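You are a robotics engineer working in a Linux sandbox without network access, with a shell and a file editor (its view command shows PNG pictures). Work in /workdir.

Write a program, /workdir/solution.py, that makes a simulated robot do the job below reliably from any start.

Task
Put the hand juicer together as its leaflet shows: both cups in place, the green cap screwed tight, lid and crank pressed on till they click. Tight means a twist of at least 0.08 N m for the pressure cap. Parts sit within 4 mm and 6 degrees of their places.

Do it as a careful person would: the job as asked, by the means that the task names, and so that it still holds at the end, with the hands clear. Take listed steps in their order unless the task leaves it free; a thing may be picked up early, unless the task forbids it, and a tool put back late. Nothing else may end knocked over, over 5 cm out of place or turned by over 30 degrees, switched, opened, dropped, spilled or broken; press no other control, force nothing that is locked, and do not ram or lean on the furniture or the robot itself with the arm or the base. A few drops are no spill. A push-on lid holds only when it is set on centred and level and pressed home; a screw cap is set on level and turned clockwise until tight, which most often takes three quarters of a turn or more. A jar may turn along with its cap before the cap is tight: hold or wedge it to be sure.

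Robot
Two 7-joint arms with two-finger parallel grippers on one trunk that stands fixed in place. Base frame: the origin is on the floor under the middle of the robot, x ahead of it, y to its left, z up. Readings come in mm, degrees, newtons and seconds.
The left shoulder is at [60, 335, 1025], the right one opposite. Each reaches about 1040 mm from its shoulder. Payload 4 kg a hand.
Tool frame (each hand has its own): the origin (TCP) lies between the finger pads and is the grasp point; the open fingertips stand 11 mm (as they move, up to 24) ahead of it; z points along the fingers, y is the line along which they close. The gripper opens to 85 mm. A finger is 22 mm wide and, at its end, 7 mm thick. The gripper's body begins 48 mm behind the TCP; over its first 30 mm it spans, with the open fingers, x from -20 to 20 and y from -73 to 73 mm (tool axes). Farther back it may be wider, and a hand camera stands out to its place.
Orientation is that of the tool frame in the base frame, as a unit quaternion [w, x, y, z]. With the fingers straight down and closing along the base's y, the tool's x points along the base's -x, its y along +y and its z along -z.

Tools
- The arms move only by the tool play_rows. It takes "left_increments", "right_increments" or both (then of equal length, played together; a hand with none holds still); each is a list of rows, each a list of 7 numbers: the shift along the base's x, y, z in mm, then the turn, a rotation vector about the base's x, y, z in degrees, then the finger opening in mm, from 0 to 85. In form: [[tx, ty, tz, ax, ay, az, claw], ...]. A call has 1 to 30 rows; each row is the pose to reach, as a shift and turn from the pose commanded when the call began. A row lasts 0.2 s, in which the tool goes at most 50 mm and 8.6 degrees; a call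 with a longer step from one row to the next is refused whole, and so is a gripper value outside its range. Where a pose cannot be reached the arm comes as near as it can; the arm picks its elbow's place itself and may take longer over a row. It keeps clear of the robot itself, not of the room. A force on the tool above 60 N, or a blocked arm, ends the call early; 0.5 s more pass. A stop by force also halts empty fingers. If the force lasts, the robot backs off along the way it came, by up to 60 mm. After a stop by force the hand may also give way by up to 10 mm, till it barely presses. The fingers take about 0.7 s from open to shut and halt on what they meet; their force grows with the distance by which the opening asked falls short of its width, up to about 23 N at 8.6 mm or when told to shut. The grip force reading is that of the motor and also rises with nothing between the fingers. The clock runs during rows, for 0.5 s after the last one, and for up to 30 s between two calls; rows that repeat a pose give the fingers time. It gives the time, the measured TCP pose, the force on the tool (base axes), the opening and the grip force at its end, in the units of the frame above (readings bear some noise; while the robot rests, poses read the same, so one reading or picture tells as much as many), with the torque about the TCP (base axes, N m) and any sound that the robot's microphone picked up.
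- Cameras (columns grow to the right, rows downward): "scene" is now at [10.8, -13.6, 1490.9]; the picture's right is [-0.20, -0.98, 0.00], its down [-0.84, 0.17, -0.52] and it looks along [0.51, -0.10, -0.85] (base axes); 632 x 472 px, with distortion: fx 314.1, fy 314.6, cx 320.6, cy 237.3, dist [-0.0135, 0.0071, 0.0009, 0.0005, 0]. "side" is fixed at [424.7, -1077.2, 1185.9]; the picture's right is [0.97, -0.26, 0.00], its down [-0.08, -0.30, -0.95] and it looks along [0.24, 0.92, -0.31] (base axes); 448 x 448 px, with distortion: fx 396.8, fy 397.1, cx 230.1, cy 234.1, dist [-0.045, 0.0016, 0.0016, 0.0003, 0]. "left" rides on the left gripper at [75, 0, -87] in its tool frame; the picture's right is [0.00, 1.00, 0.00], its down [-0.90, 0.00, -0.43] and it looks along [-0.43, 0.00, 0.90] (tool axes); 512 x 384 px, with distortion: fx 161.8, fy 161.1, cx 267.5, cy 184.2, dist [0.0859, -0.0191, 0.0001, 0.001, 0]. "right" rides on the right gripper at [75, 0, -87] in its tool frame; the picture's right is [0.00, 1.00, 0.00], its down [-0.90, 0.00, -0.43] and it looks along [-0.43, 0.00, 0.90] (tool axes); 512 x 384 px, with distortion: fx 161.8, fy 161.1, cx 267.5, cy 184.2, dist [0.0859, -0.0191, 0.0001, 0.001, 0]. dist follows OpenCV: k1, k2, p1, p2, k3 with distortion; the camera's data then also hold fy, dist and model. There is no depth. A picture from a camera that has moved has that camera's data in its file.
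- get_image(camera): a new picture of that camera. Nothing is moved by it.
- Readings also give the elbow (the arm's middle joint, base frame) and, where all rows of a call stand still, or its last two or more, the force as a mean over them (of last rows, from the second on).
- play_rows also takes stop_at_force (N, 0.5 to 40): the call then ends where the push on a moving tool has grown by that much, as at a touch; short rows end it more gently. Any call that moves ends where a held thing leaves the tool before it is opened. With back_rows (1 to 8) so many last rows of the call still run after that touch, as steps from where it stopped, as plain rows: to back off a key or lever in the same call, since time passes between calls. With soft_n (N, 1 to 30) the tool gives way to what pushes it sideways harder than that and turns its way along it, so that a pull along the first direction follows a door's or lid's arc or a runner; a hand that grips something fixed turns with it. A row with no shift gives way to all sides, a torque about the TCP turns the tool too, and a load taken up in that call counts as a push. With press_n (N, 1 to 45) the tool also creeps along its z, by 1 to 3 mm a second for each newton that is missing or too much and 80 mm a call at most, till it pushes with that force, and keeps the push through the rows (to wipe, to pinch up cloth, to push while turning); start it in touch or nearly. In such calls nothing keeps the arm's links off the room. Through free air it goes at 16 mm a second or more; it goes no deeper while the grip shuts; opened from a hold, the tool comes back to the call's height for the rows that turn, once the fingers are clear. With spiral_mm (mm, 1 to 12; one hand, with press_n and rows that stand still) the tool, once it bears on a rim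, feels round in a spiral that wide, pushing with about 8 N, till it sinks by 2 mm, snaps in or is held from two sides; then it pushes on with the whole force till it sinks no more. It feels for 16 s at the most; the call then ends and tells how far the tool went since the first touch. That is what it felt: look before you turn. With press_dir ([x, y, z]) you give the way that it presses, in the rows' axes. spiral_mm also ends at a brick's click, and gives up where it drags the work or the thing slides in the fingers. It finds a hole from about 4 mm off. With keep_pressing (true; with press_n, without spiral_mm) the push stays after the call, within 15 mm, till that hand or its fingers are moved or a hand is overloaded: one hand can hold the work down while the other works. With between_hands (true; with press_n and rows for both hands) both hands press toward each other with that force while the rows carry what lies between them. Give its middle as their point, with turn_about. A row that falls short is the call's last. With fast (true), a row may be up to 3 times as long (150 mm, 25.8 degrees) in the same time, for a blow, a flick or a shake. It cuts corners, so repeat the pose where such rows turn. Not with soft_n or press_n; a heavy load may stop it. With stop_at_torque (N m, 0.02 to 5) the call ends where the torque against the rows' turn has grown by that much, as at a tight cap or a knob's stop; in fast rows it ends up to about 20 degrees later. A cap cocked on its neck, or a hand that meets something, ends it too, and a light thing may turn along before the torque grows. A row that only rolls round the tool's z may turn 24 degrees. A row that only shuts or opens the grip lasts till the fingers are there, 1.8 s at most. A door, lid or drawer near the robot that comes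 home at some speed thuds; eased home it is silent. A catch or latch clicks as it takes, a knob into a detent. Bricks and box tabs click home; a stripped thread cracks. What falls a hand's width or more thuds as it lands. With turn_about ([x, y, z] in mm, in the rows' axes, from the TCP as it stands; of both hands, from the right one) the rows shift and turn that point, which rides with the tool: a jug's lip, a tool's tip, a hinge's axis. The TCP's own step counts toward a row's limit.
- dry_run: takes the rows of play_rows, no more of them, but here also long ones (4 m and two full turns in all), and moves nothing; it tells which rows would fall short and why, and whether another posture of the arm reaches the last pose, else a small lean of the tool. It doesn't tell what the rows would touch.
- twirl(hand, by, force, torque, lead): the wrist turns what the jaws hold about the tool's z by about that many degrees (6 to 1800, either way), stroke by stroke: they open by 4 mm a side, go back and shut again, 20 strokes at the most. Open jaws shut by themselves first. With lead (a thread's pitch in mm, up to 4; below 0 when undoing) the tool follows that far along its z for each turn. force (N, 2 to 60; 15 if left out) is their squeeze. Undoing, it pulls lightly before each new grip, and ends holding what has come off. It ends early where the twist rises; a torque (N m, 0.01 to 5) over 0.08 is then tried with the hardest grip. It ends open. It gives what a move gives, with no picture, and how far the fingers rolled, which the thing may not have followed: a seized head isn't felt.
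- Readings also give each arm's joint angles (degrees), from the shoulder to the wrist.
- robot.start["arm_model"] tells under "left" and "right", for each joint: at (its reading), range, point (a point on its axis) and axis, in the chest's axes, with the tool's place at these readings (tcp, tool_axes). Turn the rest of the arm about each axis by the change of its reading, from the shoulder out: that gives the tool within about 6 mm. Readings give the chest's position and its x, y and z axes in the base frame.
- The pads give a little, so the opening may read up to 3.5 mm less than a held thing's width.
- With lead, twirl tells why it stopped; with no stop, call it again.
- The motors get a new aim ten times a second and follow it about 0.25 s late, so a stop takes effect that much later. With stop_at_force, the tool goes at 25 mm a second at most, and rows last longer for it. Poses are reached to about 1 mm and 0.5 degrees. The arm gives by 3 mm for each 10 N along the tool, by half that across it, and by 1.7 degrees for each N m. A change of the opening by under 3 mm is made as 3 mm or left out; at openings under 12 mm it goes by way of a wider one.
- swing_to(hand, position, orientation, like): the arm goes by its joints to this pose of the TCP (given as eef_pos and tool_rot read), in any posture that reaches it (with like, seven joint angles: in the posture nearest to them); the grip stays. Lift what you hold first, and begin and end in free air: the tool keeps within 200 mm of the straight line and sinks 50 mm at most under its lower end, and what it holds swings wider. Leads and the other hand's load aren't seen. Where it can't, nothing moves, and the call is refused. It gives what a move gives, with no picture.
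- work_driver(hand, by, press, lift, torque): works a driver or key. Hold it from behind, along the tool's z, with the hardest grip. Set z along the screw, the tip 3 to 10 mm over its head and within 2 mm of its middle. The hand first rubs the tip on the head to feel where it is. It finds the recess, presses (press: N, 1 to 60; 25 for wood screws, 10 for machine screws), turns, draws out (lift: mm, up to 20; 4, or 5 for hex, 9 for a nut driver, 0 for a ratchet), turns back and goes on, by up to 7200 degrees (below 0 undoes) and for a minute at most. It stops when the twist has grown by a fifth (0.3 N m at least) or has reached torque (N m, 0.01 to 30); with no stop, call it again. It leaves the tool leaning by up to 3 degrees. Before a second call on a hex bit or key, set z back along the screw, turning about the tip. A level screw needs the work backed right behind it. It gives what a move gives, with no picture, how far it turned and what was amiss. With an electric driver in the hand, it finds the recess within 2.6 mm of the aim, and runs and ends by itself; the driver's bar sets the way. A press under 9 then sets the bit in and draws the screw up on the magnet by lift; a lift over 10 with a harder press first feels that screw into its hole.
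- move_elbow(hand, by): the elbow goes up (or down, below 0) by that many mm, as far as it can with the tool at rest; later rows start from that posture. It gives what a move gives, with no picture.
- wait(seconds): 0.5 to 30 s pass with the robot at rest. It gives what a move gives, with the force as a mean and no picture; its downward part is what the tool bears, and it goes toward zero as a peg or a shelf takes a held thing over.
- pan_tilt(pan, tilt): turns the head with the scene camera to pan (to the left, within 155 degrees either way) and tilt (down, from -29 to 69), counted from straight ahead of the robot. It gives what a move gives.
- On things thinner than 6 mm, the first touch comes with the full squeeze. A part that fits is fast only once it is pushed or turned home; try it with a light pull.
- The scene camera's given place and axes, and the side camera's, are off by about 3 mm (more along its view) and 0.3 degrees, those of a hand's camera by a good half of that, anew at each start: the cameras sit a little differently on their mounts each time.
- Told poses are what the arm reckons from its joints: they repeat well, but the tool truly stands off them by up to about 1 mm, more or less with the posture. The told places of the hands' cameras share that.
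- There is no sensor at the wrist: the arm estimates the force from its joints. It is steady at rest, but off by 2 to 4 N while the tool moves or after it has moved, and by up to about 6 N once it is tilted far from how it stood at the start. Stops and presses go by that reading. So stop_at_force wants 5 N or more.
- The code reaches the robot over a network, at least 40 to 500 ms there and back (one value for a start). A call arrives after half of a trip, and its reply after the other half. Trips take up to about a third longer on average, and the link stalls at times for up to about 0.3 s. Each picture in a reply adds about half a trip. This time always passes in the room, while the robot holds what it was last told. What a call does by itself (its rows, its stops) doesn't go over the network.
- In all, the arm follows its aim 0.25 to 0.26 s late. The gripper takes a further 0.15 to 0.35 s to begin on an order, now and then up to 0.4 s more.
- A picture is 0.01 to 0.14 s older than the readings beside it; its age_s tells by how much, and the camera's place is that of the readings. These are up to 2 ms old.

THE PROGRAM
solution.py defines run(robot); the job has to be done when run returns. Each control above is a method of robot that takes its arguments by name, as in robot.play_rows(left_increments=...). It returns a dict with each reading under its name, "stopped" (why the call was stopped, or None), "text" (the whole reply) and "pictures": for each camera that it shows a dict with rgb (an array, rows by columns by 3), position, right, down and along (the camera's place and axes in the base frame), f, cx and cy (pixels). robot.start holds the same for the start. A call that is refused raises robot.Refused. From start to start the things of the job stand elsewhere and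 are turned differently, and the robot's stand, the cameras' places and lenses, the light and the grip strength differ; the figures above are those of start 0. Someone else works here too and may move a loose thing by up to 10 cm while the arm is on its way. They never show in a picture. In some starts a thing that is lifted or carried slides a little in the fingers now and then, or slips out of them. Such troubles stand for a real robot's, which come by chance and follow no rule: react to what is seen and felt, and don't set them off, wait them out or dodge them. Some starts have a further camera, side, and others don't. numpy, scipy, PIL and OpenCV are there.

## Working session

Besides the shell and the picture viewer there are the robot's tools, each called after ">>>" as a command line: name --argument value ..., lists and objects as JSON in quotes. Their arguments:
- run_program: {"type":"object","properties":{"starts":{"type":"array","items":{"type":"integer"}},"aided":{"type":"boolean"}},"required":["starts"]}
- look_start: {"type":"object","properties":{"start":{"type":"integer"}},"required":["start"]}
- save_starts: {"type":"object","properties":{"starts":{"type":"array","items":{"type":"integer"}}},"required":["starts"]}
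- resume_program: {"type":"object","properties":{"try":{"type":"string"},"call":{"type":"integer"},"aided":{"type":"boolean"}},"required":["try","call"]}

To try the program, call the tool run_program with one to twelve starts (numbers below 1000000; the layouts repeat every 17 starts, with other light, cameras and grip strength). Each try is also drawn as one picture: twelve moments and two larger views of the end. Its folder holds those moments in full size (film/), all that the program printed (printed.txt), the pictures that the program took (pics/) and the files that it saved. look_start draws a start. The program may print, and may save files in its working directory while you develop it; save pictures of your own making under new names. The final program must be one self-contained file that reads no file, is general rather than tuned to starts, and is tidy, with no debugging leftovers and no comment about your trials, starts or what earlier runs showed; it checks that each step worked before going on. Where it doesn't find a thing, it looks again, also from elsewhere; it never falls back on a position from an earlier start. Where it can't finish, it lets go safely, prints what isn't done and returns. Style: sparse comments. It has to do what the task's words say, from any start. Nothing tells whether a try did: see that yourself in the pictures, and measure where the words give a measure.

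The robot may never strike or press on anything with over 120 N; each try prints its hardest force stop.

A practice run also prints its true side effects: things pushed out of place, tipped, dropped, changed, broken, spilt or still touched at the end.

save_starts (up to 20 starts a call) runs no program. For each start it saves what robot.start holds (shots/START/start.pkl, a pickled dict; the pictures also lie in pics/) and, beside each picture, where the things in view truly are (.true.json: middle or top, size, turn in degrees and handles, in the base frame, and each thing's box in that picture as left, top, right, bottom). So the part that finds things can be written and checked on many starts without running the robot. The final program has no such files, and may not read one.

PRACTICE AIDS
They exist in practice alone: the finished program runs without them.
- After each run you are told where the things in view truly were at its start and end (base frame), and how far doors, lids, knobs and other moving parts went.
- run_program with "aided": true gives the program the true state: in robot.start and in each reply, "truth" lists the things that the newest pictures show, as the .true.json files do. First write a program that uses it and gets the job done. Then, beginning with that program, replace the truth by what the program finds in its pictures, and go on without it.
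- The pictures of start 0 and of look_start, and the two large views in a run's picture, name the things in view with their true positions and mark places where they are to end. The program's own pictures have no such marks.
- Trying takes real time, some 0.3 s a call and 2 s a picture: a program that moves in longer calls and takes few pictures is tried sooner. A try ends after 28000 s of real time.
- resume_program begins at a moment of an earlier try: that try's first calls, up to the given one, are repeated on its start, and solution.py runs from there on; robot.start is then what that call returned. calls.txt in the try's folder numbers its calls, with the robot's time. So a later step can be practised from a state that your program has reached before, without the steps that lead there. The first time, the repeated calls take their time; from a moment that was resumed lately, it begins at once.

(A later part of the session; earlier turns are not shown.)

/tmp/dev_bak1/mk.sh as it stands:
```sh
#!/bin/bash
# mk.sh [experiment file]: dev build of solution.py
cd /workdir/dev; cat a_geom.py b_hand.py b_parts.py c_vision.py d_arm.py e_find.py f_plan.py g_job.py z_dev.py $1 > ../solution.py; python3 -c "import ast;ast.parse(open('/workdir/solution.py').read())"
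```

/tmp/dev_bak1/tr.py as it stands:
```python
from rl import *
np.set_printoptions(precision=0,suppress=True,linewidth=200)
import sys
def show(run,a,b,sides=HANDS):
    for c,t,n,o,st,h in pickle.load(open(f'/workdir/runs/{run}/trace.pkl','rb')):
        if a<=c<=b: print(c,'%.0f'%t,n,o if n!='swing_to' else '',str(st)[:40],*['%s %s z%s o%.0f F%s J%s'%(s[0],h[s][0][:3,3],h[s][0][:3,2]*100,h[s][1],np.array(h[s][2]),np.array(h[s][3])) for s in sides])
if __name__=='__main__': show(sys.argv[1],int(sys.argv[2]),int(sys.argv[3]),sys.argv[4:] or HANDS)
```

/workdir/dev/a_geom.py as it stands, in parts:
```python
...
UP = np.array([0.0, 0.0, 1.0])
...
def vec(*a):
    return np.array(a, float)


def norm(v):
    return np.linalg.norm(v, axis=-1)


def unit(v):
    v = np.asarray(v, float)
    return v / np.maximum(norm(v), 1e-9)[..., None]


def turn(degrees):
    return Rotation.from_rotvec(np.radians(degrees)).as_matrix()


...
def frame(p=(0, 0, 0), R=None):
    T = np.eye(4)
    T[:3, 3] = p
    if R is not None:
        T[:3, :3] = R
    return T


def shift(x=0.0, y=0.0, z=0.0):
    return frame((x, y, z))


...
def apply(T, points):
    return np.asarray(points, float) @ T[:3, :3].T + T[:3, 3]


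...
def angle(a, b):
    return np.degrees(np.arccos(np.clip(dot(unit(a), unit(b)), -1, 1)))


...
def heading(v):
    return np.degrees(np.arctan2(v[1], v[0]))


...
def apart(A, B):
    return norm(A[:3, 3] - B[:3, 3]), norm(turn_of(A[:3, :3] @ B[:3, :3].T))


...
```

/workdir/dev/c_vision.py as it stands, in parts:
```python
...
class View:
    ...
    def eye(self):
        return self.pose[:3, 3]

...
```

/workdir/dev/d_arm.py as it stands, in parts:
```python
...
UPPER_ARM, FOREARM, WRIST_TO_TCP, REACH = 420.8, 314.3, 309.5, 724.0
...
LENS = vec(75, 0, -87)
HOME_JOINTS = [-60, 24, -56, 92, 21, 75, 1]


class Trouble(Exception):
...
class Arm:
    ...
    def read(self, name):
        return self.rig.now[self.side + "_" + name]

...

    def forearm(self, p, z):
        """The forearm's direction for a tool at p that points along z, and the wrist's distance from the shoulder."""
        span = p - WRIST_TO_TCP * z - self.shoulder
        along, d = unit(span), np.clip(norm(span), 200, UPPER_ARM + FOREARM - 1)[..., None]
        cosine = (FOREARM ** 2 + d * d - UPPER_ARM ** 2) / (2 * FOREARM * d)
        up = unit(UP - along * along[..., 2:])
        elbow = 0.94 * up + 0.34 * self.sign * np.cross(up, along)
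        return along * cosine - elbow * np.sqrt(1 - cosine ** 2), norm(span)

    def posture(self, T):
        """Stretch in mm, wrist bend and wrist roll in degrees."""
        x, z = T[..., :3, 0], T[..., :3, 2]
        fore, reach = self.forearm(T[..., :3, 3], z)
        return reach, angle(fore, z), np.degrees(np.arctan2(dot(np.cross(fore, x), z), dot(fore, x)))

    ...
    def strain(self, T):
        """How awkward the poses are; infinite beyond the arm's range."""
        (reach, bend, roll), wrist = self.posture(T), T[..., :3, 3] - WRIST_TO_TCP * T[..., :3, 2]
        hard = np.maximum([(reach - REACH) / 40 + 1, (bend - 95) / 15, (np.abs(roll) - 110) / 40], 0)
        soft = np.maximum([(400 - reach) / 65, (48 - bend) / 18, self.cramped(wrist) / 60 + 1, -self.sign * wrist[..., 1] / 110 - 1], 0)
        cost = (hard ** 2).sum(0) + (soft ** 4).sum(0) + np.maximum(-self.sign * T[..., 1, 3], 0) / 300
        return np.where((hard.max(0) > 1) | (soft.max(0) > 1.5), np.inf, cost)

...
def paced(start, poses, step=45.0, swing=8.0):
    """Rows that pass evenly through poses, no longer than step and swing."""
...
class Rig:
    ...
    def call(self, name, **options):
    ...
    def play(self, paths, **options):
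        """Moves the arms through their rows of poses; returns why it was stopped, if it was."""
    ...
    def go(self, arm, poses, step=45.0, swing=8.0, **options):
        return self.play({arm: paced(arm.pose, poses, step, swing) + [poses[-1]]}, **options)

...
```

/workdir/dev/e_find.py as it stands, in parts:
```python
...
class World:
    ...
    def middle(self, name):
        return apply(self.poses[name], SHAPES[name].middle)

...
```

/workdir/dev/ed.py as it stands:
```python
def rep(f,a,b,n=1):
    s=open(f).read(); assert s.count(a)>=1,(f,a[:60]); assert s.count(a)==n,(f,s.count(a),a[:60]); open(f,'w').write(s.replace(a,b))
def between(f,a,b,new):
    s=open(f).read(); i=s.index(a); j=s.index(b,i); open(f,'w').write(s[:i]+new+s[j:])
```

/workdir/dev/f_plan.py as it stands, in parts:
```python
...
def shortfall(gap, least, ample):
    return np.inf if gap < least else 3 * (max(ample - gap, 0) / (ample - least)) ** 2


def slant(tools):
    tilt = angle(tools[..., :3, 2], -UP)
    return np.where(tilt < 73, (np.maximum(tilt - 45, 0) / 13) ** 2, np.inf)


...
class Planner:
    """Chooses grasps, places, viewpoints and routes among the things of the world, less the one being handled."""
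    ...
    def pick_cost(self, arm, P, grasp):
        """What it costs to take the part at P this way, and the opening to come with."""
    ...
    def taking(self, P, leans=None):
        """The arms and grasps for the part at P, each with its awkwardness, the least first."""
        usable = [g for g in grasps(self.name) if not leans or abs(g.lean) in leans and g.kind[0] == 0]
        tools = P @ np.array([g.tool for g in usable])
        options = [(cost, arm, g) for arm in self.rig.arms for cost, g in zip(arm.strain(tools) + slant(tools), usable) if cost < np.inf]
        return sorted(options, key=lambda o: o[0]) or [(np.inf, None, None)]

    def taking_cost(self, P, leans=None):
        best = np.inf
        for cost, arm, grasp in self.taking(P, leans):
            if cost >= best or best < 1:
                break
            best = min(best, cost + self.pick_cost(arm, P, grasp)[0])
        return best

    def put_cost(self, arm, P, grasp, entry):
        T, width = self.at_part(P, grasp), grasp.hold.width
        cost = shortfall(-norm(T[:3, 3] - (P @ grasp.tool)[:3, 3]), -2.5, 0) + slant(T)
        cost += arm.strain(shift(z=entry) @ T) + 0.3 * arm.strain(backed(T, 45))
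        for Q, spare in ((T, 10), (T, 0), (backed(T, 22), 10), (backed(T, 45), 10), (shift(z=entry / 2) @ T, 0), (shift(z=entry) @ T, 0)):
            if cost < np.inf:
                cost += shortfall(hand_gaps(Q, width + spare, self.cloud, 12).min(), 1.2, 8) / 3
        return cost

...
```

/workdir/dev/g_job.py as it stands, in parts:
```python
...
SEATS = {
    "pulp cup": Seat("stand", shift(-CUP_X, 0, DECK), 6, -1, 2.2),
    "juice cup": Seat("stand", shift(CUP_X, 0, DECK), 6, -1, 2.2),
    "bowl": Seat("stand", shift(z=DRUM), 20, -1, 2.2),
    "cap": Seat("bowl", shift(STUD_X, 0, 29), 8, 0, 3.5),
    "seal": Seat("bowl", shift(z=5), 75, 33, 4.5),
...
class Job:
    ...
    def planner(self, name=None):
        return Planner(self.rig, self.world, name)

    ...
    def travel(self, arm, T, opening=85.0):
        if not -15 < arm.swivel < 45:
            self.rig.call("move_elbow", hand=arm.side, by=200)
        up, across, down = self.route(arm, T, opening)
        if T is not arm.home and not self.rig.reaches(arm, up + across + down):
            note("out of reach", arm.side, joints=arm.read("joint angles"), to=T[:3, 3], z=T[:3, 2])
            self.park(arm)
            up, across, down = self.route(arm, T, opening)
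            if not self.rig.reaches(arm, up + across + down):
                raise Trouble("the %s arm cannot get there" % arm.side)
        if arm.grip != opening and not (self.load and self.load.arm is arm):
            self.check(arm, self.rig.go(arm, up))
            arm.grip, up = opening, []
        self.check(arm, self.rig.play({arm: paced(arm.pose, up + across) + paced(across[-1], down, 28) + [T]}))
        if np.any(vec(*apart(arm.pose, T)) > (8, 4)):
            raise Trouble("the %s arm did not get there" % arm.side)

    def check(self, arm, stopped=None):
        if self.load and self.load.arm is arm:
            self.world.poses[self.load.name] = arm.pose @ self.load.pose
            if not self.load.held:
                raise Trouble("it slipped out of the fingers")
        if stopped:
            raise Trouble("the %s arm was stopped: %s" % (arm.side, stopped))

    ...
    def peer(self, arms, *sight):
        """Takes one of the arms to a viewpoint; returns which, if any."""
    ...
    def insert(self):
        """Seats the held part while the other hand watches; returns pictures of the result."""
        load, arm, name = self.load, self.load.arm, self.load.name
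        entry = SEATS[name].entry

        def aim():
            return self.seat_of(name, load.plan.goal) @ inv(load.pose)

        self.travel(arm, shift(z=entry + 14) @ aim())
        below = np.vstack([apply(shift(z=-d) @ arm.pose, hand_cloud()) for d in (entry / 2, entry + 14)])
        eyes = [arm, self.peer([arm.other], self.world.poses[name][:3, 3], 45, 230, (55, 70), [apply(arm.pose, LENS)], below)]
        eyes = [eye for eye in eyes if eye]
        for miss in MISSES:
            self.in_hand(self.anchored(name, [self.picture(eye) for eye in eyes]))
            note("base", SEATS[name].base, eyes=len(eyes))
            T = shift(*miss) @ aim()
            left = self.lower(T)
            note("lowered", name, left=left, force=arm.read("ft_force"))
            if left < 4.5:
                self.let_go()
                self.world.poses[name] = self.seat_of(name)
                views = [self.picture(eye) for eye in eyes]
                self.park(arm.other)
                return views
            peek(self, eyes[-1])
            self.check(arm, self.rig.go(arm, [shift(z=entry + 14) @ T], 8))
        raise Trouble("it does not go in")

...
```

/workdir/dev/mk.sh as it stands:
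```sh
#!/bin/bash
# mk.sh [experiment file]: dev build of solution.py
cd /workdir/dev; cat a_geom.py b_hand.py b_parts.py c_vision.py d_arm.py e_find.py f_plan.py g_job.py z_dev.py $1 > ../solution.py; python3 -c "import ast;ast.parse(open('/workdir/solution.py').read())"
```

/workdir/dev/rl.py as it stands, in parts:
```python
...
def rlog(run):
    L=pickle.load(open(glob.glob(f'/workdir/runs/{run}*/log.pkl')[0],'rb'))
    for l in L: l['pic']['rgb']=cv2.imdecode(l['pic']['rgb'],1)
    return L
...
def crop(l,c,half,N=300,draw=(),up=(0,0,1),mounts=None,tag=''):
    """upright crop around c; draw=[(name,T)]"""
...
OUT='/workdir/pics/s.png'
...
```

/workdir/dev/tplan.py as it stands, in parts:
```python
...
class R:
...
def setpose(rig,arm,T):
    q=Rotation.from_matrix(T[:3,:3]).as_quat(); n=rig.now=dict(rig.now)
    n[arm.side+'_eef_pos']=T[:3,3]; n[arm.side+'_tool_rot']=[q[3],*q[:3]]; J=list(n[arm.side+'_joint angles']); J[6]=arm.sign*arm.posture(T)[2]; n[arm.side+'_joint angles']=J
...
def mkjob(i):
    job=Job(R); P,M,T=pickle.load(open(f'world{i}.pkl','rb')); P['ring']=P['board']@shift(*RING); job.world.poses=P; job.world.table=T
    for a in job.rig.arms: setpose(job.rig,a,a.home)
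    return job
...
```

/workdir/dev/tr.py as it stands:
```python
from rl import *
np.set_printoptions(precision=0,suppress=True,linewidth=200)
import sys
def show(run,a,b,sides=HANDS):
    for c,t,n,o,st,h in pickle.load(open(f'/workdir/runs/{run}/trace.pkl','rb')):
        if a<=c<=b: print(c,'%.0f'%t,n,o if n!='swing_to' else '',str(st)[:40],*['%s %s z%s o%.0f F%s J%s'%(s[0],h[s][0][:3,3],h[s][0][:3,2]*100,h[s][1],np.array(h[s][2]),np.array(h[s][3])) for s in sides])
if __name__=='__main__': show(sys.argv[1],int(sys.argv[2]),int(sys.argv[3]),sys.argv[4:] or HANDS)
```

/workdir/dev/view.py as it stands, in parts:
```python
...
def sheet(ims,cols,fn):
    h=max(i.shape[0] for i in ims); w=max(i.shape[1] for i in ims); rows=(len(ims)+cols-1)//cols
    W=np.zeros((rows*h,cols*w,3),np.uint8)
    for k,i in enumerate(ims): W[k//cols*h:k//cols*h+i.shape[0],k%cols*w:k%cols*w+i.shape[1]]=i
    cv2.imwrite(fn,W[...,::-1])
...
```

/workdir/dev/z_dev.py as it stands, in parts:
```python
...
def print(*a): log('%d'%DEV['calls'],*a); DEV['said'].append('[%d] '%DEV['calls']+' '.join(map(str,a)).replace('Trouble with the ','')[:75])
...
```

```bash
cd /workdir/dev; python3 tr.py 029_start91 384 392 right; cat > t.py <<'E'
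from tplan import *
np.set_printoptions(precision=0,suppress=True,linewidth=200)
M=R.start['arm_model']
def elbow(side,J):
    m=M[side]; T=np.eye(4)
    for k in range(3):
        p=vec(*m['point'][k]); T=T@frame(p)@frame(R=turn(vec(*m['axis'][k])*(J[k]-m['at'][k])))@frame(-p)
    return apply(T,m['point'][3])+vec(0,0,1025)
job=mkjob(0)
print(elbow('left',M['left']['at']))
for s in (85,86,88,89,91,93,98,99):
    tr=pickle.load(open(f'/workdir/runs/029_start{s}/trace.pkl','rb')); sw=[];out=''
    for c,t,n,o,st,h in tr:
        for arm in job.rig.arms:
            T,_,_,J=h[arm.side]; e=elbow(arm.side,J); setpose(job.rig,arm,T); job.rig.now[arm.side+'_elbow']=e
            along=unit(apply(T,(0,0,-309.5))-arm.shoulder); ee=e-arm.shoulder; up=unit(UP-along*along[2]); w=heading((ee@up,arm.sign*ee@np.cross(up,along)))
            sw.append(w)
            if (e[2]<1120 or not -35<w<75) and (not out or c>last+3): out+=' %d%s z%.0f sw%.0f'%(c,arm.side[0],e[2],w)
            if (e[2]<1120 or not -35<w<75): last=c
    print(s,np.percentile(sw,[1,10,50,90,99]),out)
E
python3 t.py
```

```text
385 799 play_rows {} None r [ 440. -480. 1030.] z[   0.    0. -100.] o85 F[-1.  1.  0.] J[-58.  22. -52.  91.  18.  75.   4.]
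386 803 swing_to  None r [ 440. -480. 1030.] z[   0.    0. -100.] o85 F[-0.  2.  0.] J[-58.  22. -52.  91.  18.  75.   4.]
387 804 play_rows {} None r [ 440. -480. 1030.] z[   0.    0. -100.] o85 F[-1.  2.  0.] J[-58.  22. -52.  91.  18.  75.   4.]
388 811 play_rows {} None r [343.  36. 862.] z[ 23.  70. -68.] o48 F[1. 4. 0.] J[  -9.   95. -104.  140.  -57.  -77. -175.]
389 814 play_rows {} stopped in row 4 (right hand): the arm w r [331. 112. 852.] z[ 25.  77. -59.] o48 F[ 1.  4. -1.] J[  10.  119. -120.  137.  -40.  -98. -175.]
390 815 move_elbow {'hand': 'right', 'by': 200} None r [331. 112. 852.] z[ 25.  77. -59.] o48 F[ 1.  4. -1.] J[  10.  119. -120.  137.  -40.  -98. -175.]
391 816 play_rows {} None r [331. 112. 852.] z[ 25.  77. -59.] o48 F[ 1.  4. -1.] J[  10.  119. -120.  137.  -40.  -98. -175.]
392 823 play_rows {} None r [ 425. -396. 1005.] z[  4.  12. -99.] o85 F[-0.  2. -1.] J[ -52.   76. -130.  102. -117. -117.  106.]
[ 286.  324. 1380.]
85 [-22.   1.  24.  52.  65.] 
86 [-16.   3.  23.  55.  69.]  263r z1120 sw65 413l z1099 sw75
88 [-57. -42.  20.  33.  47.]  7r z1395 sw-39 16r z1356 sw-37 210l z1377 sw-45 219l z1352 sw-40 239r z1370 sw-48 248r z1349 sw-41 284l z1346 sw-55 293l z1353 sw-39 315l z1342 sw-56 324l z1353 sw-39 362l z1346 sw-55 371l z1345 sw-42 391r z1341 sw-57 400r z1345 sw-42 436l z1344 sw-55 445l z1352 sw-40 465l z1341 sw-56 474l z1353 sw-39 512l z1346 sw-55 521l z1352 sw-40 541r z1339 sw-57 550r z1344 sw-42 586l z1343 sw-55 595l z1350 sw-40 617l z1345 sw-55 626l z1353 sw-39 664l z1344 sw-55 673l z1352 sw-40 693r z1339 sw-57 702r z1343 sw-43 738l z1341 sw-56 747l z1354 sw-39 769l z1341 sw-56 778l z1347 sw-41
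89 [-27.  -2.  23.  62.  86.]  154l z1186 sw79 185l z1200 sw76 247r z992 sw86 275r z1022 sw88 315l z1116 sw46 500l z1118 sw-31 562r z1378 sw-44
91 [-13.   6.  22.  73.  87.]  155l z1199 sw76 190l z1202 sw75 249l z989 sw87 388r z995 sw105 411r z1159 sw75
93 [-4.  3. 21. 54. 84.]  182l z1186 sw75
98 [-67. -20.  23.  43.  63.]  144r z1238 sw-43
99 [-17.   0.  23.  59.  80.]  217l z1174 sw76 415r z1080 sw66
```

```bash
cd /workdir/dev; cat > t.py <<'E'
from ed import *
rep('d_arm.py','def forearm(self, p, z):','def forearm(self, p, z, swivel=20.0):')
rep('d_arm.py','elbow = 0.94 * up + 0.34 * self.sign * np.cross(up, along)','elbow = np.cos(np.radians(swivel)) * up + np.sin(np.radians(swivel)) * self.sign * np.cross(up, along)')
rep('d_arm.py','''        (reach, bend, roll), wrist = self.posture(T), T[..., :3, 3] - WRIST_TO_TCP * T[..., :3, 2]
''','''        p, z, (reach, bend, roll) = T[..., :3, 3], T[..., :3, 2], self.posture(T)
        wrist, straight = p - WRIST_TO_TCP * z, np.min([angle(self.forearm(p, z, s)[0], z) for s in (-10, 20, 50)], 0)
''')
rep('d_arm.py','(48 - bend) / 18','(44 - straight) / 18')
rep('d_arm.py','-self.sign * T[..., 1, 3], 0) / 300','-self.sign * p[..., 1], 0) / 300')
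rep('g_job.py','''        self.check(arm, self.rig.play({arm: paced(arm.pose, up + across) + paced(across[-1], down, 28) + [T]}))
''','''        self.check(arm, self.rig.go(arm, up + across))
        if T is not arm.home and arm.read("elbow")[2] < LOWEST_ELBOW:
            self.rig.call("move_elbow", hand=arm.side, by=200)
            if arm.read("elbow")[2] < LOWEST_ELBOW:
                raise Trouble("the %s elbow hangs too low" % arm.side)
        if apart(arm.pose, T)[0] > 3:
            self.check(arm, self.rig.go(arm, down, 28))
''')
rep('d_arm.py','HOME_JOINTS = [-60, 24, -56, 92, 21, 75, 1]','HOME_JOINTS = [-60, 24, -56, 92, 21, 75, 1]\nLOWEST_ELBOW = 1040.0')
rep('g_job.py','''        eyes = [arm, self.peer([arm.other], self.world.poses[name][:3, 3], 45, 230, (55, 70), [apply(arm.pose, LENS)], below)]
        eyes = [eye for eye in eyes if eye]
''','''        watchers = (self.peer([arm.other], self.world.poses[name][:3, 3], 45, distance, (55, 70), [apply(arm.pose, LENS)], below)
                    for distance in (230, 310))
        eyes = [arm, *itertools.islice(filter(None, watchers), 1)]
''')
rep('f_plan.py','''cost = shortfall(-norm(T[:3, 3] - (P @ grasp.tool)[:3, 3]), -2.5, 0) + slant(T)''','''cost = 2 * shortfall(-norm(T[:3, 3] - (P @ grasp.tool)[:3, 3]), -5.5 if self.name == "seal" else -3.5, 0) + slant(T)''')
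E
python3 t.py; python3 tplan.py 6 11 3 10 7 1
```

```text
6: pul:l(0, 0) 0.0, jui:r(0, 0) 0.0, bow:l(0, 0) 0.0, cap:l(0, 0) 0.0, sea:r(0, 24) 11.2, str:r(0, 0) 1.6, aug:l(0, 0) 0.1, lid:r(0, 8) 2.4, press0, pus:r(0, 8) 2.6, cra:r(0, -20) 9.2, press0 | 493s sim, 19s cpu
11: pul:l(0, 0) 0.7, jui:r(0, 0) 0.0, bow:l(0, 0) 0.1, cap:l(0, 0) 0.2, sea:r(0, 0) 0.5, str:l(1, 70)>[461. 245.] 8.3, str:l(0, 8) 4.1, aug:r(0, 0) 0.0, lid:r(0, 0) 0.0, press0, pus:r(0, 0) 1.0, cra:l(1, -45)>[443. 282.] 3.8, cra:l(0, 0) 0.7, press0 | 532s sim, 20s cpu
3: pul:l(0, -12) 1.3, jui:r(0, 110)>[ 573. -376.] 8.5, jui:r(0, -24) 8.6, bow:l(0, 0) 0.1, cap:l(0, 90)>[469. 228.] 7.4, cap:l(0, -24) 6.2, sea:r(0, 0) 0.0, str:r(1, 70)>[ 556. -315.] 9.4, str:r(0, 35)>[ 573. -344.] 2.1, str:r(0, 0) 1.2, aug:r(0, 0) 0.0, lid:r(0, 0) 0.0, press0, pus:r(0, 0) 0.9, cra:r(1, 70)>[ 607. -284.] 10.4, cra:r(0, 0) 0.2, press0 | 588s sim, 25s cpu
10: pul:l(0, 0) 0.3, jui:r(0, 0) 0.1, bow:l(0, 0) 0.1, cap:l(0, 0) 0.1, sea:r(0, -8) 1.8, str:r(0, 0) 1.2, aug:r(0, 0) 0.1, lid:r(0, 8) 0.8, press0, pus:r(0, 0) 1.0, cra:l(1, -110)>[496. 249.] 10.8, cra:l(1, 35)>[429. 270.] 2.0, cra:l(0, -8) 1.1, press0 | 542s sim, 20s cpu
7: pul:l(0, 0) 0.0, jui:r(0, 0) 0.3, bow:l(0, 8) 1.6, cap:r(0, 0) 0.0, sea:r(0, 0) 0.0, str:r(0, 0) 1.2, aug:r(0, 0) 0.0, lid:r(0, 0) 0.0, press0, pus:r(0, 0) 0.8, cra:l(1, -125)>[457. 118.] 10.2, cra:l(1, -45)>[441. 183.] 2.1, cra:r(0, 0) 1.2, press0 | 524s sim, 19s cpu
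1: pul:l(0, 0) 0.0, jui:r(0, 8) 0.8, bow:l(0, 12) 1.7, cap:l(0, 16) 1.9, sea:l(0, 8) 2.3, str:r(1, 90)>[ 724. -346.] 11.9, str:r(0, 45)>[ 724. -313.] 3.5, str:r(0, 0) 1.2, aug:r(0, 8) 1.1, lid:r(0, -20) 3.1, press8, pus:r(0, 12) 2.4, cra:l(1, -62)>[586. 202.] 5.9, cra:l(0, 16) 2.9, press8 | 539s sim, 19s cpu
```

```bash
cd /workdir/dev; ./mk.sh
```

```text
(no output)
```

>>> run_program --starts '[104,105,107,109,112,113,117,118]' --aided true

```text
start 104: the program ran to its end; ended at 905 s after 573 calls; force stops 0; side effects: none; picture: runs/031_start104/film.png
truly, at the start (base frame, mm): juicer stand middle [617.0, -75.0, 804.0], turned -91.0 degrees; juice cup middle [570.0, -409.0, 784.0], turned -82.0 degrees; juicer bowl middle [517.0, 289.0, 792.0], turned -94.0 degrees; seal ring middle [470.0, 104.0, 756.0], turned -142.0 degrees; auger middle [431.0, -403.0, 823.0], turned 48.0 degrees; strainer middle [687.0, -297.0, 788.0], turned -91.0 degrees; pulp cup middle [474.0, -110.0, 784.0], turned -90.0 degrees; pusher middle [738.0, -117.0, 773.0], turned 102.0 degrees; juicer lid middle [702.0, -438.0, 779.0], turned -96.0 degrees; crank middle [631.0, 111.0, 765.0], turned 48.0 degrees; pressure cap middle [755.0, 171.0, 761.0], turned -122.0 degrees; juicer board middle [597.0, -74.0, 748.0], turned -91.0 degrees
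truly, at the end (base frame, mm): juicer stand middle [617.0, -75.0, 804.0], turned -91.0 degrees; juice cup middle [614.0, -192.0, 790.0], turned -68.0 degrees; juicer bowl middle [627.0, -74.0, 872.0], turned -92.0 degrees; seal ring middle [617.0, -74.0, 841.0], turned -149.0 degrees; auger middle [617.0, -73.0, 921.0], turned -179.0 degrees; strainer middle [617.0, -73.0, 882.0], turned -79.0 degrees; pulp cup middle [620.0, 44.0, 790.0], turned 13.0 degrees; pusher middle [653.0, -75.0, 947.0], turned 174.0 degrees; juicer lid middle [617.0, -74.0, 927.0], turned -92.0 degrees; crank middle [584.0, -72.0, 995.0], turned -91.0 degrees; pressure cap middle [620.0, 30.0, 865.0], turned 163.0 degrees; kitchen cloth middle [638.0, -711.0, 763.0], its own corners [[606.0, -807.0, 746.0], [680.0, -779.0, 741.0], [649.0, -630.0, 741.0], [530.0, -682.0, 741.0]], 24% lying open
done 10; [283] strainer: the fingers missed it.

start 105: the program ran to its end; ended at 645 s after 434 calls; force stops 0; side effects: none; picture: runs/031_start105/film.png
truly, at the start (base frame, mm): juicer stand middle [494.0, -13.0, 804.0], turned -90.0 degrees; juice cup middle [708.0, -153.0, 767.0], turned 105.0 degrees; juicer bowl middle [499.0, 339.0, 792.0], turned -170.0 degrees; seal ring middle [665.0, -77.0, 744.0], turned 115.0 degrees; auger middle [491.0, -234.0, 823.0], turned 161.0 degrees; strainer middle [707.0, -286.0, 775.0], turned -110.0 degrees; pulp cup middle [313.0, 196.0, 784.0], turned -157.0 degrees; pusher middle [353.0, -72.0, 773.0], turned 121.0 degrees; juicer lid middle [430.0, -432.0, 778.0], turned -132.0 degrees; crank middle [349.0, 60.0, 765.0], turned -64.0 degrees; pressure cap middle [661.0, 157.0, 755.0], turned -93.0 degrees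; juicer board middle [474.0, -13.0, 748.0], turned -90.0 degrees
truly, at the end (base frame, mm): juicer stand middle [494.0, -13.0, 804.0], turned -90.0 degrees; juice cup middle [493.0, -131.0, 790.0], turned 50.0 degrees; juicer bowl middle [503.0, -12.0, 872.0], turned -91.0 degrees; seal ring middle [665.0, -77.0, 744.0], turned 115.0 degrees; auger middle [491.0, -234.0, 823.0], turned 161.0 degrees; strainer middle [707.0, -286.0, 775.0], turned -110.0 degrees; pulp cup middle [494.0, 105.0, 790.0], turned 128.0 degrees; pusher middle [353.0, -72.0, 773.0], turned 121.0 degrees; juicer lid middle [430.0, -432.0, 778.0], turned -132.0 degrees; crank middle [349.0, 60.0, 765.0], turned -64.0 degrees; pressure cap middle [495.0, 92.0, 865.0], turned 89.0 degrees; kitchen cloth middle [537.0, -761.0, 763.0], its own corners [[506.0, -857.0, 746.0], [579.0, -829.0, 741.0], [549.0, -681.0, 741.0], [430.0, -732.0, 741.0]], 24% lying open
done 3; [164] bowl: it slipped out of the fingers. [391] cap: it does not get tight. [396] cap: it does not get tight. [400] cap: it does not get tight. [404] cap: it does not get tight. [408] cap: it does not get tight.

start 107: the program ran to its end; ended at 597 s after 320 calls; force stops 0; side effects: none; picture: runs/031_start107/film.png
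truly, at the start (base frame, mm): juicer stand middle [644.0, -48.0, 804.0], turned -90.0 degrees; juice cup middle [610.0, -263.0, 784.0], turned -141.0 degrees; juicer bowl middle [639.0, 285.0, 792.0], turned 6.0 degrees; seal ring middle [474.0, 68.0, 756.0], turned 147.0 degrees; auger middle [500.0, -297.0, 823.0], turned -70.0 degrees; strainer middle [757.0, -287.0, 788.0], turned 6.0 degrees; pulp cup middle [503.0, 151.0, 784.0], turned -90.0 degrees; pusher middle [501.0, -198.0, 773.0], turned -94.0 degrees; juicer lid middle [627.0, -386.0, 779.0], turned -90.0 degrees; crank middle [499.0, -47.0, 765.0], turned 131.0 degrees; pressure cap middle [631.0, 168.0, 761.0], turned 122.0 degrees; juicer board middle [624.0, -48.0, 748.0], turned -90.0 degrees
truly, at the end (base frame, mm): juicer stand middle [644.0, -48.0, 804.0], turned -90.0 degrees; juice cup middle [645.0, -167.0, 790.0], turned -140.0 degrees; juicer bowl middle [653.0, -48.0, 872.0], turned -91.0 degrees; seal ring middle [474.0, 68.0, 756.0], turned 147.0 degrees; auger middle [500.0, -298.0, 823.0], turned -70.0 degrees; strainer middle [757.0, -287.0, 788.0], turned 6.0 degrees; pulp cup middle [643.0, 70.0, 790.0], turned -14.0 degrees; pusher middle [501.0, -198.0, 773.0], turned -94.0 degrees; juicer lid middle [627.0, -386.0, 779.0], turned -90.0 degrees; crank middle [499.0, -47.0, 765.0], turned 131.0 degrees; pressure cap middle [645.0, 56.0, 865.0], turned 138.0 degrees
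done 3; [272] cap: it does not get tight. [277] cap: it does not get tight. [281] cap: it does not get tight. [285] cap: it does not get tight. [289] cap: it does not get tight. [293] cap: it does not get tight.

start 109: the program ran to its end; ended at 1035 s after 630 calls; force stops 0; side effects: none; picture: runs/031_start109/film.png
truly, at the start (base frame, mm): juicer stand middle [569.0, -112.0, 804.0], turned -88.0 degrees; juice cup middle [407.0, -256.0, 784.0], turned -63.0 degrees; juicer bowl middle [552.0, 279.0, 792.0], turned -62.0 degrees; seal ring middle [388.0, -24.0, 756.0], turned 69.0 degrees; auger middle [401.0, -424.0, 823.0], turned 137.0 degrees; strainer middle [702.0, -376.0, 788.0], turned -113.0 degrees; pulp cup middle [421.0, 83.0, 784.0], turned -88.0 degrees; pusher middle [463.0, -507.0, 773.0], turned 160.0 degrees; juicer lid middle [553.0, -381.0, 779.0], turned -2.0 degrees; crank middle [362.0, 67.0, 757.0], turned -170.0 degrees; pressure cap middle [709.0, -132.0, 761.0], turned 116.0 degrees; juicer board middle [549.0, -113.0, 748.0], turned -88.0 degrees
truly, at the end (base frame, mm): juicer stand middle [569.0, -112.0, 804.0], turned -88.0 degrees; juice cup middle [573.0, -230.0, 790.0], turned -75.0 degrees; juicer bowl middle [578.0, -111.0, 872.0], turned -89.0 degrees; seal ring middle [568.0, -110.0, 841.0], turned 52.0 degrees; auger middle [568.0, -111.0, 921.0], turned 177.0 degrees; strainer middle [568.0, -111.0, 882.0], turned 173.0 degrees; pulp cup middle [564.0, 7.0, 790.0], turned 5.0 degrees; pusher middle [604.0, -111.0, 949.0], turned -118.0 degrees; juicer lid middle [568.0, -111.0, 928.0], turned -90.0 degrees; crank middle [535.0, -111.0, 995.0], turned -90.0 degrees; pressure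 cap middle [566.0, -7.0, 865.0], turned -129.0 degrees; kitchen cloth middle [588.0, -811.0, 763.0], its own corners [[556.0, -907.0, 746.0], [630.0, -879.0, 741.0], [599.0, -730.0, 741.0], [480.0, -782.0, 741.0]], 24% lying open
done 10;

start 112: the program ran to its end; ended at 841 s after 530 calls; force stops 0; side effects: none; picture: runs/031_start112/film.png
truly, at the start (base frame, mm): juicer stand middle [564.0, -19.0, 804.0], turned -90.0 degrees; juice cup middle [425.0, -219.0, 784.0], turned -90.0 degrees; juicer bowl middle [579.0, 374.0, 792.0], turned 78.0 degrees; seal ring middle [366.0, 103.0, 752.0], turned -108.0 degrees; auger middle [417.0, -390.0, 823.0], turned -36.0 degrees; strainer middle [707.0, -289.0, 788.0], turned -7.0 degrees; pulp cup middle [389.0, 190.0, 784.0], turned 114.0 degrees; pusher middle [540.0, -215.0, 773.0], turned -81.0 degrees; juicer lid middle [591.0, -440.0, 777.0], turned -90.0 degrees; crank middle [358.0, -13.0, 758.0], turned -165.0 degrees; pressure cap middle [686.0, 42.0, 761.0], turned 110.0 degrees; juicer board middle [544.0, -19.0, 748.0], turned -90.0 degrees
truly, at the end (base frame, mm): juicer stand middle [564.0, -19.0, 804.0], turned -90.0 degrees; juice cup middle [564.0, -137.0, 790.0], turned 43.0 degrees; juicer bowl middle [575.0, -18.0, 872.0], turned -90.0 degrees; seal ring middle [565.0, -18.0, 841.0], turned -33.0 degrees; auger middle [565.0, -18.0, 921.0], turned -44.0 degrees; strainer middle [564.0, -18.0, 882.0], turned 84.0 degrees; pulp cup middle [563.0, 100.0, 790.0], turned -170.0 degrees; pusher middle [600.0, -19.0, 947.0], turned -48.0 degrees; juicer lid middle [565.0, -18.0, 927.0], turned -90.0 degrees; crank middle [532.0, -18.0, 995.0], turned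 -90.0 degrees; pressure cap middle [564.0, 86.0, 865.0], turned -175.0 degrees; kitchen cloth middle [588.0, -761.0, 763.0], its own corners [[556.0, -857.0, 746.0], [630.0, -829.0, 741.0], [599.0, -680.0, 741.0], [480.0, -732.0, 741.0]], 24% lying open
done 10;

start 113: the program ran to its end; ended at 815 s after 522 calls; force stops 0; side effects: none; picture: runs/031_start113/film.png
truly, at the start (base frame, mm): juicer stand middle [516.0, -15.0, 804.0], turned -87.0 degrees; juice cup middle [513.0, -232.0, 784.0], turned -41.0 degrees; juicer bowl middle [507.0, 354.0, 792.0], turned 31.0 degrees; seal ring middle [366.0, 105.0, 756.0], turned 43.0 degrees; auger middle [446.0, -331.0, 823.0], turned 109.0 degrees; strainer middle [733.0, 67.0, 775.0], turned 89.0 degrees; pulp cup middle [364.0, 177.0, 784.0], turned -87.0 degrees; pusher middle [411.0, -200.0, 773.0], turned 89.0 degrees; juicer lid middle [573.0, -361.0, 779.0], turned -85.0 degrees; crank middle [353.0, -21.0, 765.0], turned -152.0 degrees; pressure cap middle [435.0, 168.0, 761.0], turned 76.0 degrees; juicer board middle [496.0, -16.0, 748.0], turned -87.0 degrees
truly, at the end (base frame, mm): juicer stand middle [516.0, -14.0, 804.0], turned -87.0 degrees; juice cup middle [523.0, -133.0, 790.0], turned 98.0 degrees; juicer bowl middle [525.0, -13.0, 872.0], turned -88.0 degrees; seal ring middle [515.0, -13.0, 841.0], turned 66.0 degrees; auger middle [515.0, -13.0, 921.0], turned 150.0 degrees; strainer middle [515.0, -13.0, 882.0], turned 75.0 degrees; pulp cup middle [509.0, 103.0, 790.0], turned 7.0 degrees; pusher middle [550.0, -10.0, 947.0], turned 169.0 degrees; juicer lid middle [515.0, -13.0, 927.0], turned -86.0 degrees; crank middle [482.0, -16.0,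 995.0], turned -84.0 degrees; pressure cap middle [511.0, 91.0, 865.0], turned 66.0 degrees; kitchen cloth middle [538.0, -761.0, 763.0], its own corners [[506.0, -857.0, 746.0], [580.0, -829.0, 741.0], [549.0, -680.0, 741.0], [430.0, -732.0, 741.0]], 24% lying open
done 10;

start 117: the program ran to its end; ended at 985 s after 590 calls; force stops 0; side effects: none; picture: runs/031_start117/film.png
truly, at the start (base frame, mm): juicer stand middle [549.0, 12.0, 804.0], turned -89.0 degrees; juice cup middle [498.0, -201.0, 784.0], turned 102.0 degrees; juicer bowl middle [479.0, 340.0, 792.0], turned -165.0 degrees; seal ring middle [505.0, 200.0, 756.0], turned 94.0 degrees; auger middle [399.0, -191.0, 823.0], turned 118.0 degrees; strainer middle [660.0, -306.0, 788.0], turned -89.0 degrees; pulp cup middle [400.0, -3.0, 784.0], turned 15.0 degrees; pusher middle [401.0, -80.0, 773.0], turned -98.0 degrees; juicer lid middle [504.0, -342.0, 779.0], turned 144.0 degrees; crank middle [677.0, 3.0, 765.0], turned 146.0 degrees; pressure cap middle [380.0, 171.0, 761.0], turned 88.0 degrees; juicer board middle [529.0, 11.0, 748.0], turned -89.0 degrees
truly, at the end (base frame, mm): juicer stand middle [549.0, 12.0, 804.0], turned -89.0 degrees; juice cup middle [552.0, -107.0, 790.0], turned -121.0 degrees; juicer bowl middle [558.0, 10.0, 872.0], turned -87.0 degrees; seal ring middle [548.0, 10.0, 841.0], turned 49.0 degrees; auger middle [548.0, 10.0, 921.0], turned 119.0 degrees; strainer middle [547.0, 10.0, 882.0], turned 47.0 degrees; pulp cup middle [547.0, 130.0, 790.0], turned 106.0 degrees; pusher middle [583.0, 11.0, 947.0], turned 152.0 degrees; juicer lid middle [548.0, 10.0, 927.0], turned -87.0 degrees; crank middle [677.0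, 3.0, 765.0], turned 146.0 degrees; pressure cap middle [543.0, 114.0, 865.0], turned 39.0 degrees; kitchen cloth middle [588.0, -661.0, 763.0], its own corners [[556.0, -757.0, 746.0], [629.0, -729.0, 741.0], [599.0, -580.0, 741.0], [480.0, -632.0, 741.0]], 24% lying open
done 9; [374] auger: it is no longer where it was. [425] lid: it slipped out of the fingers. [522] crank: there is no way to take it. [528] crank: there is no way to take it. [534] crank: there is no way to take it. [540] crank: there is no way to take it.

start 118: the program ran to its end; ended at 911 s after 556 calls; force stops 0; side effects: none; picture: runs/031_start118/film.png
truly, at the start (base frame, mm): juicer stand middle [611.0, 114.0, 804.0], turned -89.0 degrees; juice cup middle [462.0, -47.0, 784.0], turned 61.0 degrees; juicer bowl middle [549.0, 505.0, 792.0], turned -139.0 degrees; seal ring middle [463.0, 180.0, 756.0], turned 65.0 degrees; auger middle [552.0, -104.0, 823.0], turned 15.0 degrees; strainer middle [738.0, -139.0, 788.0], turned -132.0 degrees; pulp cup middle [440.0, 312.0, 784.0], turned -16.0 degrees; pusher middle [470.0, -251.0, 773.0], turned 36.0 degrees; juicer lid middle [615.0, -318.0, 776.0], turned -175.0 degrees; crank middle [549.0, 309.0, 765.0], turned -142.0 degrees; pressure cap middle [733.0, 314.0, 761.0], turned 154.0 degrees; juicer board middle [591.0, 113.0, 748.0], turned -89.0 degrees
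truly, at the end (base frame, mm): juicer stand middle [611.0, 113.0, 804.0], turned -89.0 degrees; juice cup middle [612.0, -5.0, 790.0], turned 152.0 degrees; juicer bowl middle [620.0, 113.0, 872.0], turned -89.0 degrees; seal ring middle [609.0, 114.0, 841.0], turned 79.0 degrees; auger middle [610.0, 113.0, 921.0], turned 45.0 degrees; strainer middle [610.0, 113.0, 882.0], turned -40.0 degrees; pulp cup middle [609.0, 231.0, 790.0], turned 45.0 degrees; pusher middle [645.0, 113.0, 947.0], turned 144.0 degrees; juicer lid middle [610.0, 113.0, 927.0], turned -89.0 degrees; crank middle [577.0, 114.0, 995.0], turned -91.0 degrees; pressure cap middle [609.0, 217.0, 865.0], turned 155.0 degrees; kitchen cloth middle [637.0, -661.0, 763.0], its own corners [[606.0, -757.0, 746.0], [679.0, -729.0, 741.0], [649.0, -581.0, 741.0], [530.0, -632.0, 741.0]], 24% lying open
done 10;
```

```bash
cd /workdir; for s in 104 105 107 109 112 113 117 118; do echo -n "$s: "; grep stroke runs/031_start$s/notes.txt | sed -E 's/.*rolled=([0-9]+).* held=([-0-9.]+) twist=([-0-9.]+).*/\1:\3/' | tail -18 | tr '\n' ' '; echo; done; grep -E "lid|snap" runs/031_start109/notes.txt | tail -14 | cut -c1-170
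```

```text
104: 89:0.02 89:0.02 90:0.02 97:0.01 89:-0.10 90:-0.01 89:0.01 98:0.00 89:0.00 89:-0.01 90:-0.04 86:0.07 19:0.01 9:0.04 19:0.44 10:0.24 
105: 89:0.02 89:-0.05 90:0.01 89:0.00 89:0.13 10:0.11 15:0.06 11:0.25 10:0.19 14:0.14 11:0.17 12:0.15 14:0.12 15:0.07 31:0.18 31:0.43 11:0.08 12:0.17 
107: 90:-0.03 89:-0.07 90:-0.06 89:-0.02 90:0.03 41:0.15 27:0.16 10:0.13 14:0.13 10:0.18 23:0.15 17:0.17 12:0.16 13:0.29 89:0.11 10:-0.05 11:0.01 12:0.05 
109: 89:0.04 90:0.01 90:0.00 89:0.00 89:-0.01 90:-0.02 89:0.01 90:-0.15 89:-0.02 90:0.01 89:0.00 90:0.02 18:0.13 12:0.37 12:0.09 13:0.08 12:0.21 20:0.51 
112: 90:0.04 90:-0.02 89:0.01 89:0.07 89:-0.05 90:-0.03 89:0.00 90:-0.19 89:0.03 89:0.01 98:-0.01 90:0.14 11:0.32 15:0.38 
113: 90:-0.02 89:0.03 87:-0.01 90:0.05 39:0.01 89:-0.03 90:0.00 89:0.12 89:-0.03 90:-0.02 90:-0.04 89:0.07 50:0.32 11:0.24 
117: 90:0.03 90:0.02 89:0.00 90:0.00 90:-0.07 90:-0.02 90:-0.01 90:-0.01 90:0.16 10:0.24 9:0.15 14:0.20 12:0.16 10:0.11 12:0.09 13:0.15 12:0.40 9:0.37 
118: 90:-0.04 89:-0.06 89:0.02 46:0.00 90:-0.01 89:0.15 26:0.45 12:0.12 11:0.18 17:0.20 18:0.09 10:0.01 11:0.10 18:0.27 9:0.16 12:0.13 16:0.28 10:0.25 
23 33s surveyed lid: score=0.65 err[-1.4 2.0 0.2] tilt 0:0 yaw 1.7
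433 725s located lid: score=0.60 by=2.78 err[-1.5 3.0 -2.4] tilt 0:0 yaw -0.0
433 725s plan lid: arm=right kind=[0 0 0] cost=0.01 final=True opening=54.50 goal=[567.1 -109.5 900.9] err[-1.5 3.0 -2.4] tilt 0:0 yaw -0.0
437 731s pregrasp lid: score=0.54 err[-1.5 3.0 -2.4] tilt 0:0 yaw -0.0
440 737s gripped lid: width=33.30 expected=32.50 err[-0.3 3.1 -2.3] tilt 0:0 yaw 0.3
442 738s in hand lid: support=[0.66 535.2] moved=[2.7 0.54 11.3 0.33 1.6 -1.1] err[-0.3 3.6 -1.2] tilt 1:1 yaw 0.7
449 748s in hand lid: support=[0.62 1007.7] moved=[0.36 -0.64 -0.98 0.04 3.6 -2.0] err[-0.3 0.8 -1.1] tilt 4:4 yaw 0.5
452 760s lowered lid: left=0.68 force=[0.10 -0.90 2.3] err[-0.3 1.3 -0.5] tilt 0:0 yaw 0.8
   [453] heard: snap
457 767s seated lid: share=0.49 off=[-0.06 0.07 -0.06] tilt=0.37 yaw=-0.20 err[-0.8 1.5 -0.0] tilt 0:0 yaw 0.6
457 767s true? lid: yaw=-0.20 aside=0.00 err[-0.8 1.5 -0.0] tilt 0:0 yaw 0.6
464 778s pressed lid: left=3.00 force=[-3.6 -2.5 22.8] at=[0.32 0.48 -1.3] lean=0.00 err[-0.8 1.5 -0.0] tilt 0:0 yaw 0.6
489 815s base lid: eyes=2 err[-0.6 1.7 0.0] tilt 0:0 yaw 0.5
   [617] heard: snap
```

```bash
cd /workdir; python3 - <<'E'
import pickle,numpy as np
for s in (104,105,107,109,112,113,117,118):
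    tr=pickle.load(open(f'runs/031_start{s}/trace.pkl','rb'))
    print(s,[ (c,h['left'][1],h['right'][1]) for c,t,n,o,st,h in tr if 'stop_at_torque' in o][-2:])
E
grep -E "stroke" runs/031_start107/notes.txt | cut -c1-150 | sed -n 8,18p; sed -n 200,215p runs/031_start107/calls.txt
```

```text
104 [(216, 29.3, 85.1), (221, 29.3, 85.1)]
105 [(384, 29.6, 85.3), (389, 28.7, 85.3)]
107 [(265, 29.5, 85.2), (270, 29.5, 85.2)]
109 [(299, 85.3, 29.1), (304, 85.3, 29.1)]
112 [(215, 29.7, 85.2), (220, 29.7, 85.2)]
113 [(214, 29.1, 84.8), (219, 29.1, 84.8)]
117 [(265, 29.2, 85.0), (270, 29.2, 85.0)]
118 [(275, 29.7, 84.7), (280, 29.0, 84.7)]
192 375s stroke cap: n=8 rolled=90.20 held=0.21 twist=-0.03 err[0.2 -0.6 2.7] tilt 0:0
196 384s stroke cap: n=9 rolled=89.79 held=0.07 twist=-0.07 err[-0.8 -0.6 2.7] tilt 0:0
200 394s stroke cap: n=10 rolled=90.05 held=0.03 twist=-0.06 err[-0.8 -0.6 3.7] tilt 0:0
204 403s stroke cap: n=11 rolled=89.79 held=0.06 twist=-0.02 err[0.2 -0.6 3.7] tilt 0:0
208 413s stroke cap: n=12 rolled=90.05 held=0.26 twist=0.03 err[0.2 0.4 3.7] tilt 0:0
213 423s stroke cap: n=13 rolled=41.86 held=0.28 twist=0.15 err[-0.8 -1.6 3.7] tilt 0:0
218 431s stroke cap: n=14 rolled=27.67 held=0.38 twist=0.16 err[-1.8 -0.6 4.7] tilt 0:0
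223 439s stroke cap: n=15 rolled=10.62 held=0.24 twist=0.13 err[-2.8 -1.6 4.7] tilt 0:0
228 446s stroke cap: n=16 rolled=14.25 held=0.30 twist=0.13 err[-2.8 -1.6 4.7] tilt 0:0
233 453s stroke cap: n=17 rolled=10.71 held=0.33 twist=0.18 err[-2.8 -1.6 4.7] tilt 0:0
238 460s stroke cap: n=18 rolled=23.57 held=0.27 twist=0.15 err[-3.8 -1.6 4.7] tilt 0:0
200 393.8 s play_rows
201 397.2 s play_rows
202 398.9 s play_rows
203 401.3 s play_rows
204 403.4 s play_rows
205 406.8 s play_rows
206 408.6 s play_rows
207 411.1 s play_rows
208 412.7 s play_rows
209 416.2 s play_rows
210 418.3 s play_rows
211 420.1 s play_rows
212 421.1 s play_rows
213 422.8 s play_rows
214 425.0 s play_rows
215 426.7 s play_rows
```

```bash
cd /workdir/dev; cat > t.py <<'E'
from tplan import *
np.set_printoptions(precision=1,suppress=True,linewidth=200)
c=pickle.load(open('/workdir/runs/031_start117/ck_crank.pkl','rb'))
L=rlog('031_start117'); job=mkjob(15); W=job.world; P0=W.poses['crank']; W.poses=L[-1]['poses']; P=W.poses['crank']
print(P0[:3,3],P0[:3,2],P0[:3,1]); print(P[:3,3],P[:3,2],P[:3,1])
p=job.planner('crank'); n=0
for c,a,g in p.taking(P):
    pc=p.pick_cost(a,P,g)[0]
    if pc<np.inf: T=P@g.tool; print('%.1f %.1f'%(c,pc),a.side,g.kind,np.array(a.posture(T)),T[:3,2],T[:3,1]); n+=1
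    if n>14: break
l=[l for l in L if l['call']<=522][-2:]
sheet([crop(x,W.middle('crank'),130,500,[('crank',P)]) for x in l],2,OUT)
E
python3 t.py
```

```text
[661.8 -32.6 766.1] [1.  0.1 0.1] [ 0.1 -1.   0.1]
[660.3 -32.2 762.8] [1.  0.2 0.1] [ 0.1 -1.   0.1]
```

View /workdir/pics/s.png

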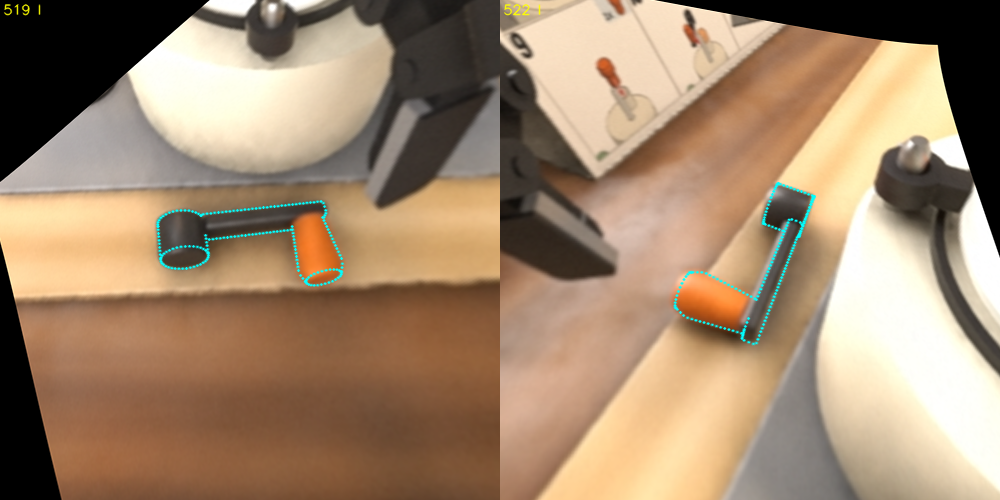

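```bash
cd /workdir/dev; cat > t.py <<'E'
from tplan import *
def one(i):
    job=mkjob(i); seats={}; out=''
    for name,seat in SEATS.items():
        fut=copy.copy(job.world); fut.poses={**job.world.poses,**seats}; P=job.world.poses[name]
        pn,pl=Planner(job.rig,job.world,name),Planner(job.rig,fut,name)
        now,later=pn.taking_cost(P),pl.taking_cost(P)
        if later>1:
            w=[pl.taking_cost(shift(*d)@P) for d in((3,0,0),(-3,0,0),(0,3,0),(0,-3,0),(0,0,-2))]; wn=[pn.taking_cost(shift(*d)@P) for d in((3,0,0),(-3,0,0),(0,3,0),(0,-3,0),(0,0,-2))]
            if max(w)>3: out+=' | %s now %.1f (%.1f) later %.1f %s'%(name,now,max(wn),later,np.round(w,1))
        seats[name]={**job.world.poses,**seats}[seat.base]@seat.pose
    return '%d%s'%(i,out)
from multiprocessing import Pool
for r in Pool(2).imap(one,range(17)): print(r,flush=True)
E
python3 t.py
```

```text
0 | strainer now inf (inf) later inf [inf 2.6 inf inf inf]
1
2
3
4
5
6
7
8
9
10
11
12 | cap now 4.5 (inf) later inf [inf inf inf inf inf]
13
14 | cap now 0.4 (inf) later 1.2 [0.4 inf 0.6 2.  1.6]
15
16
```

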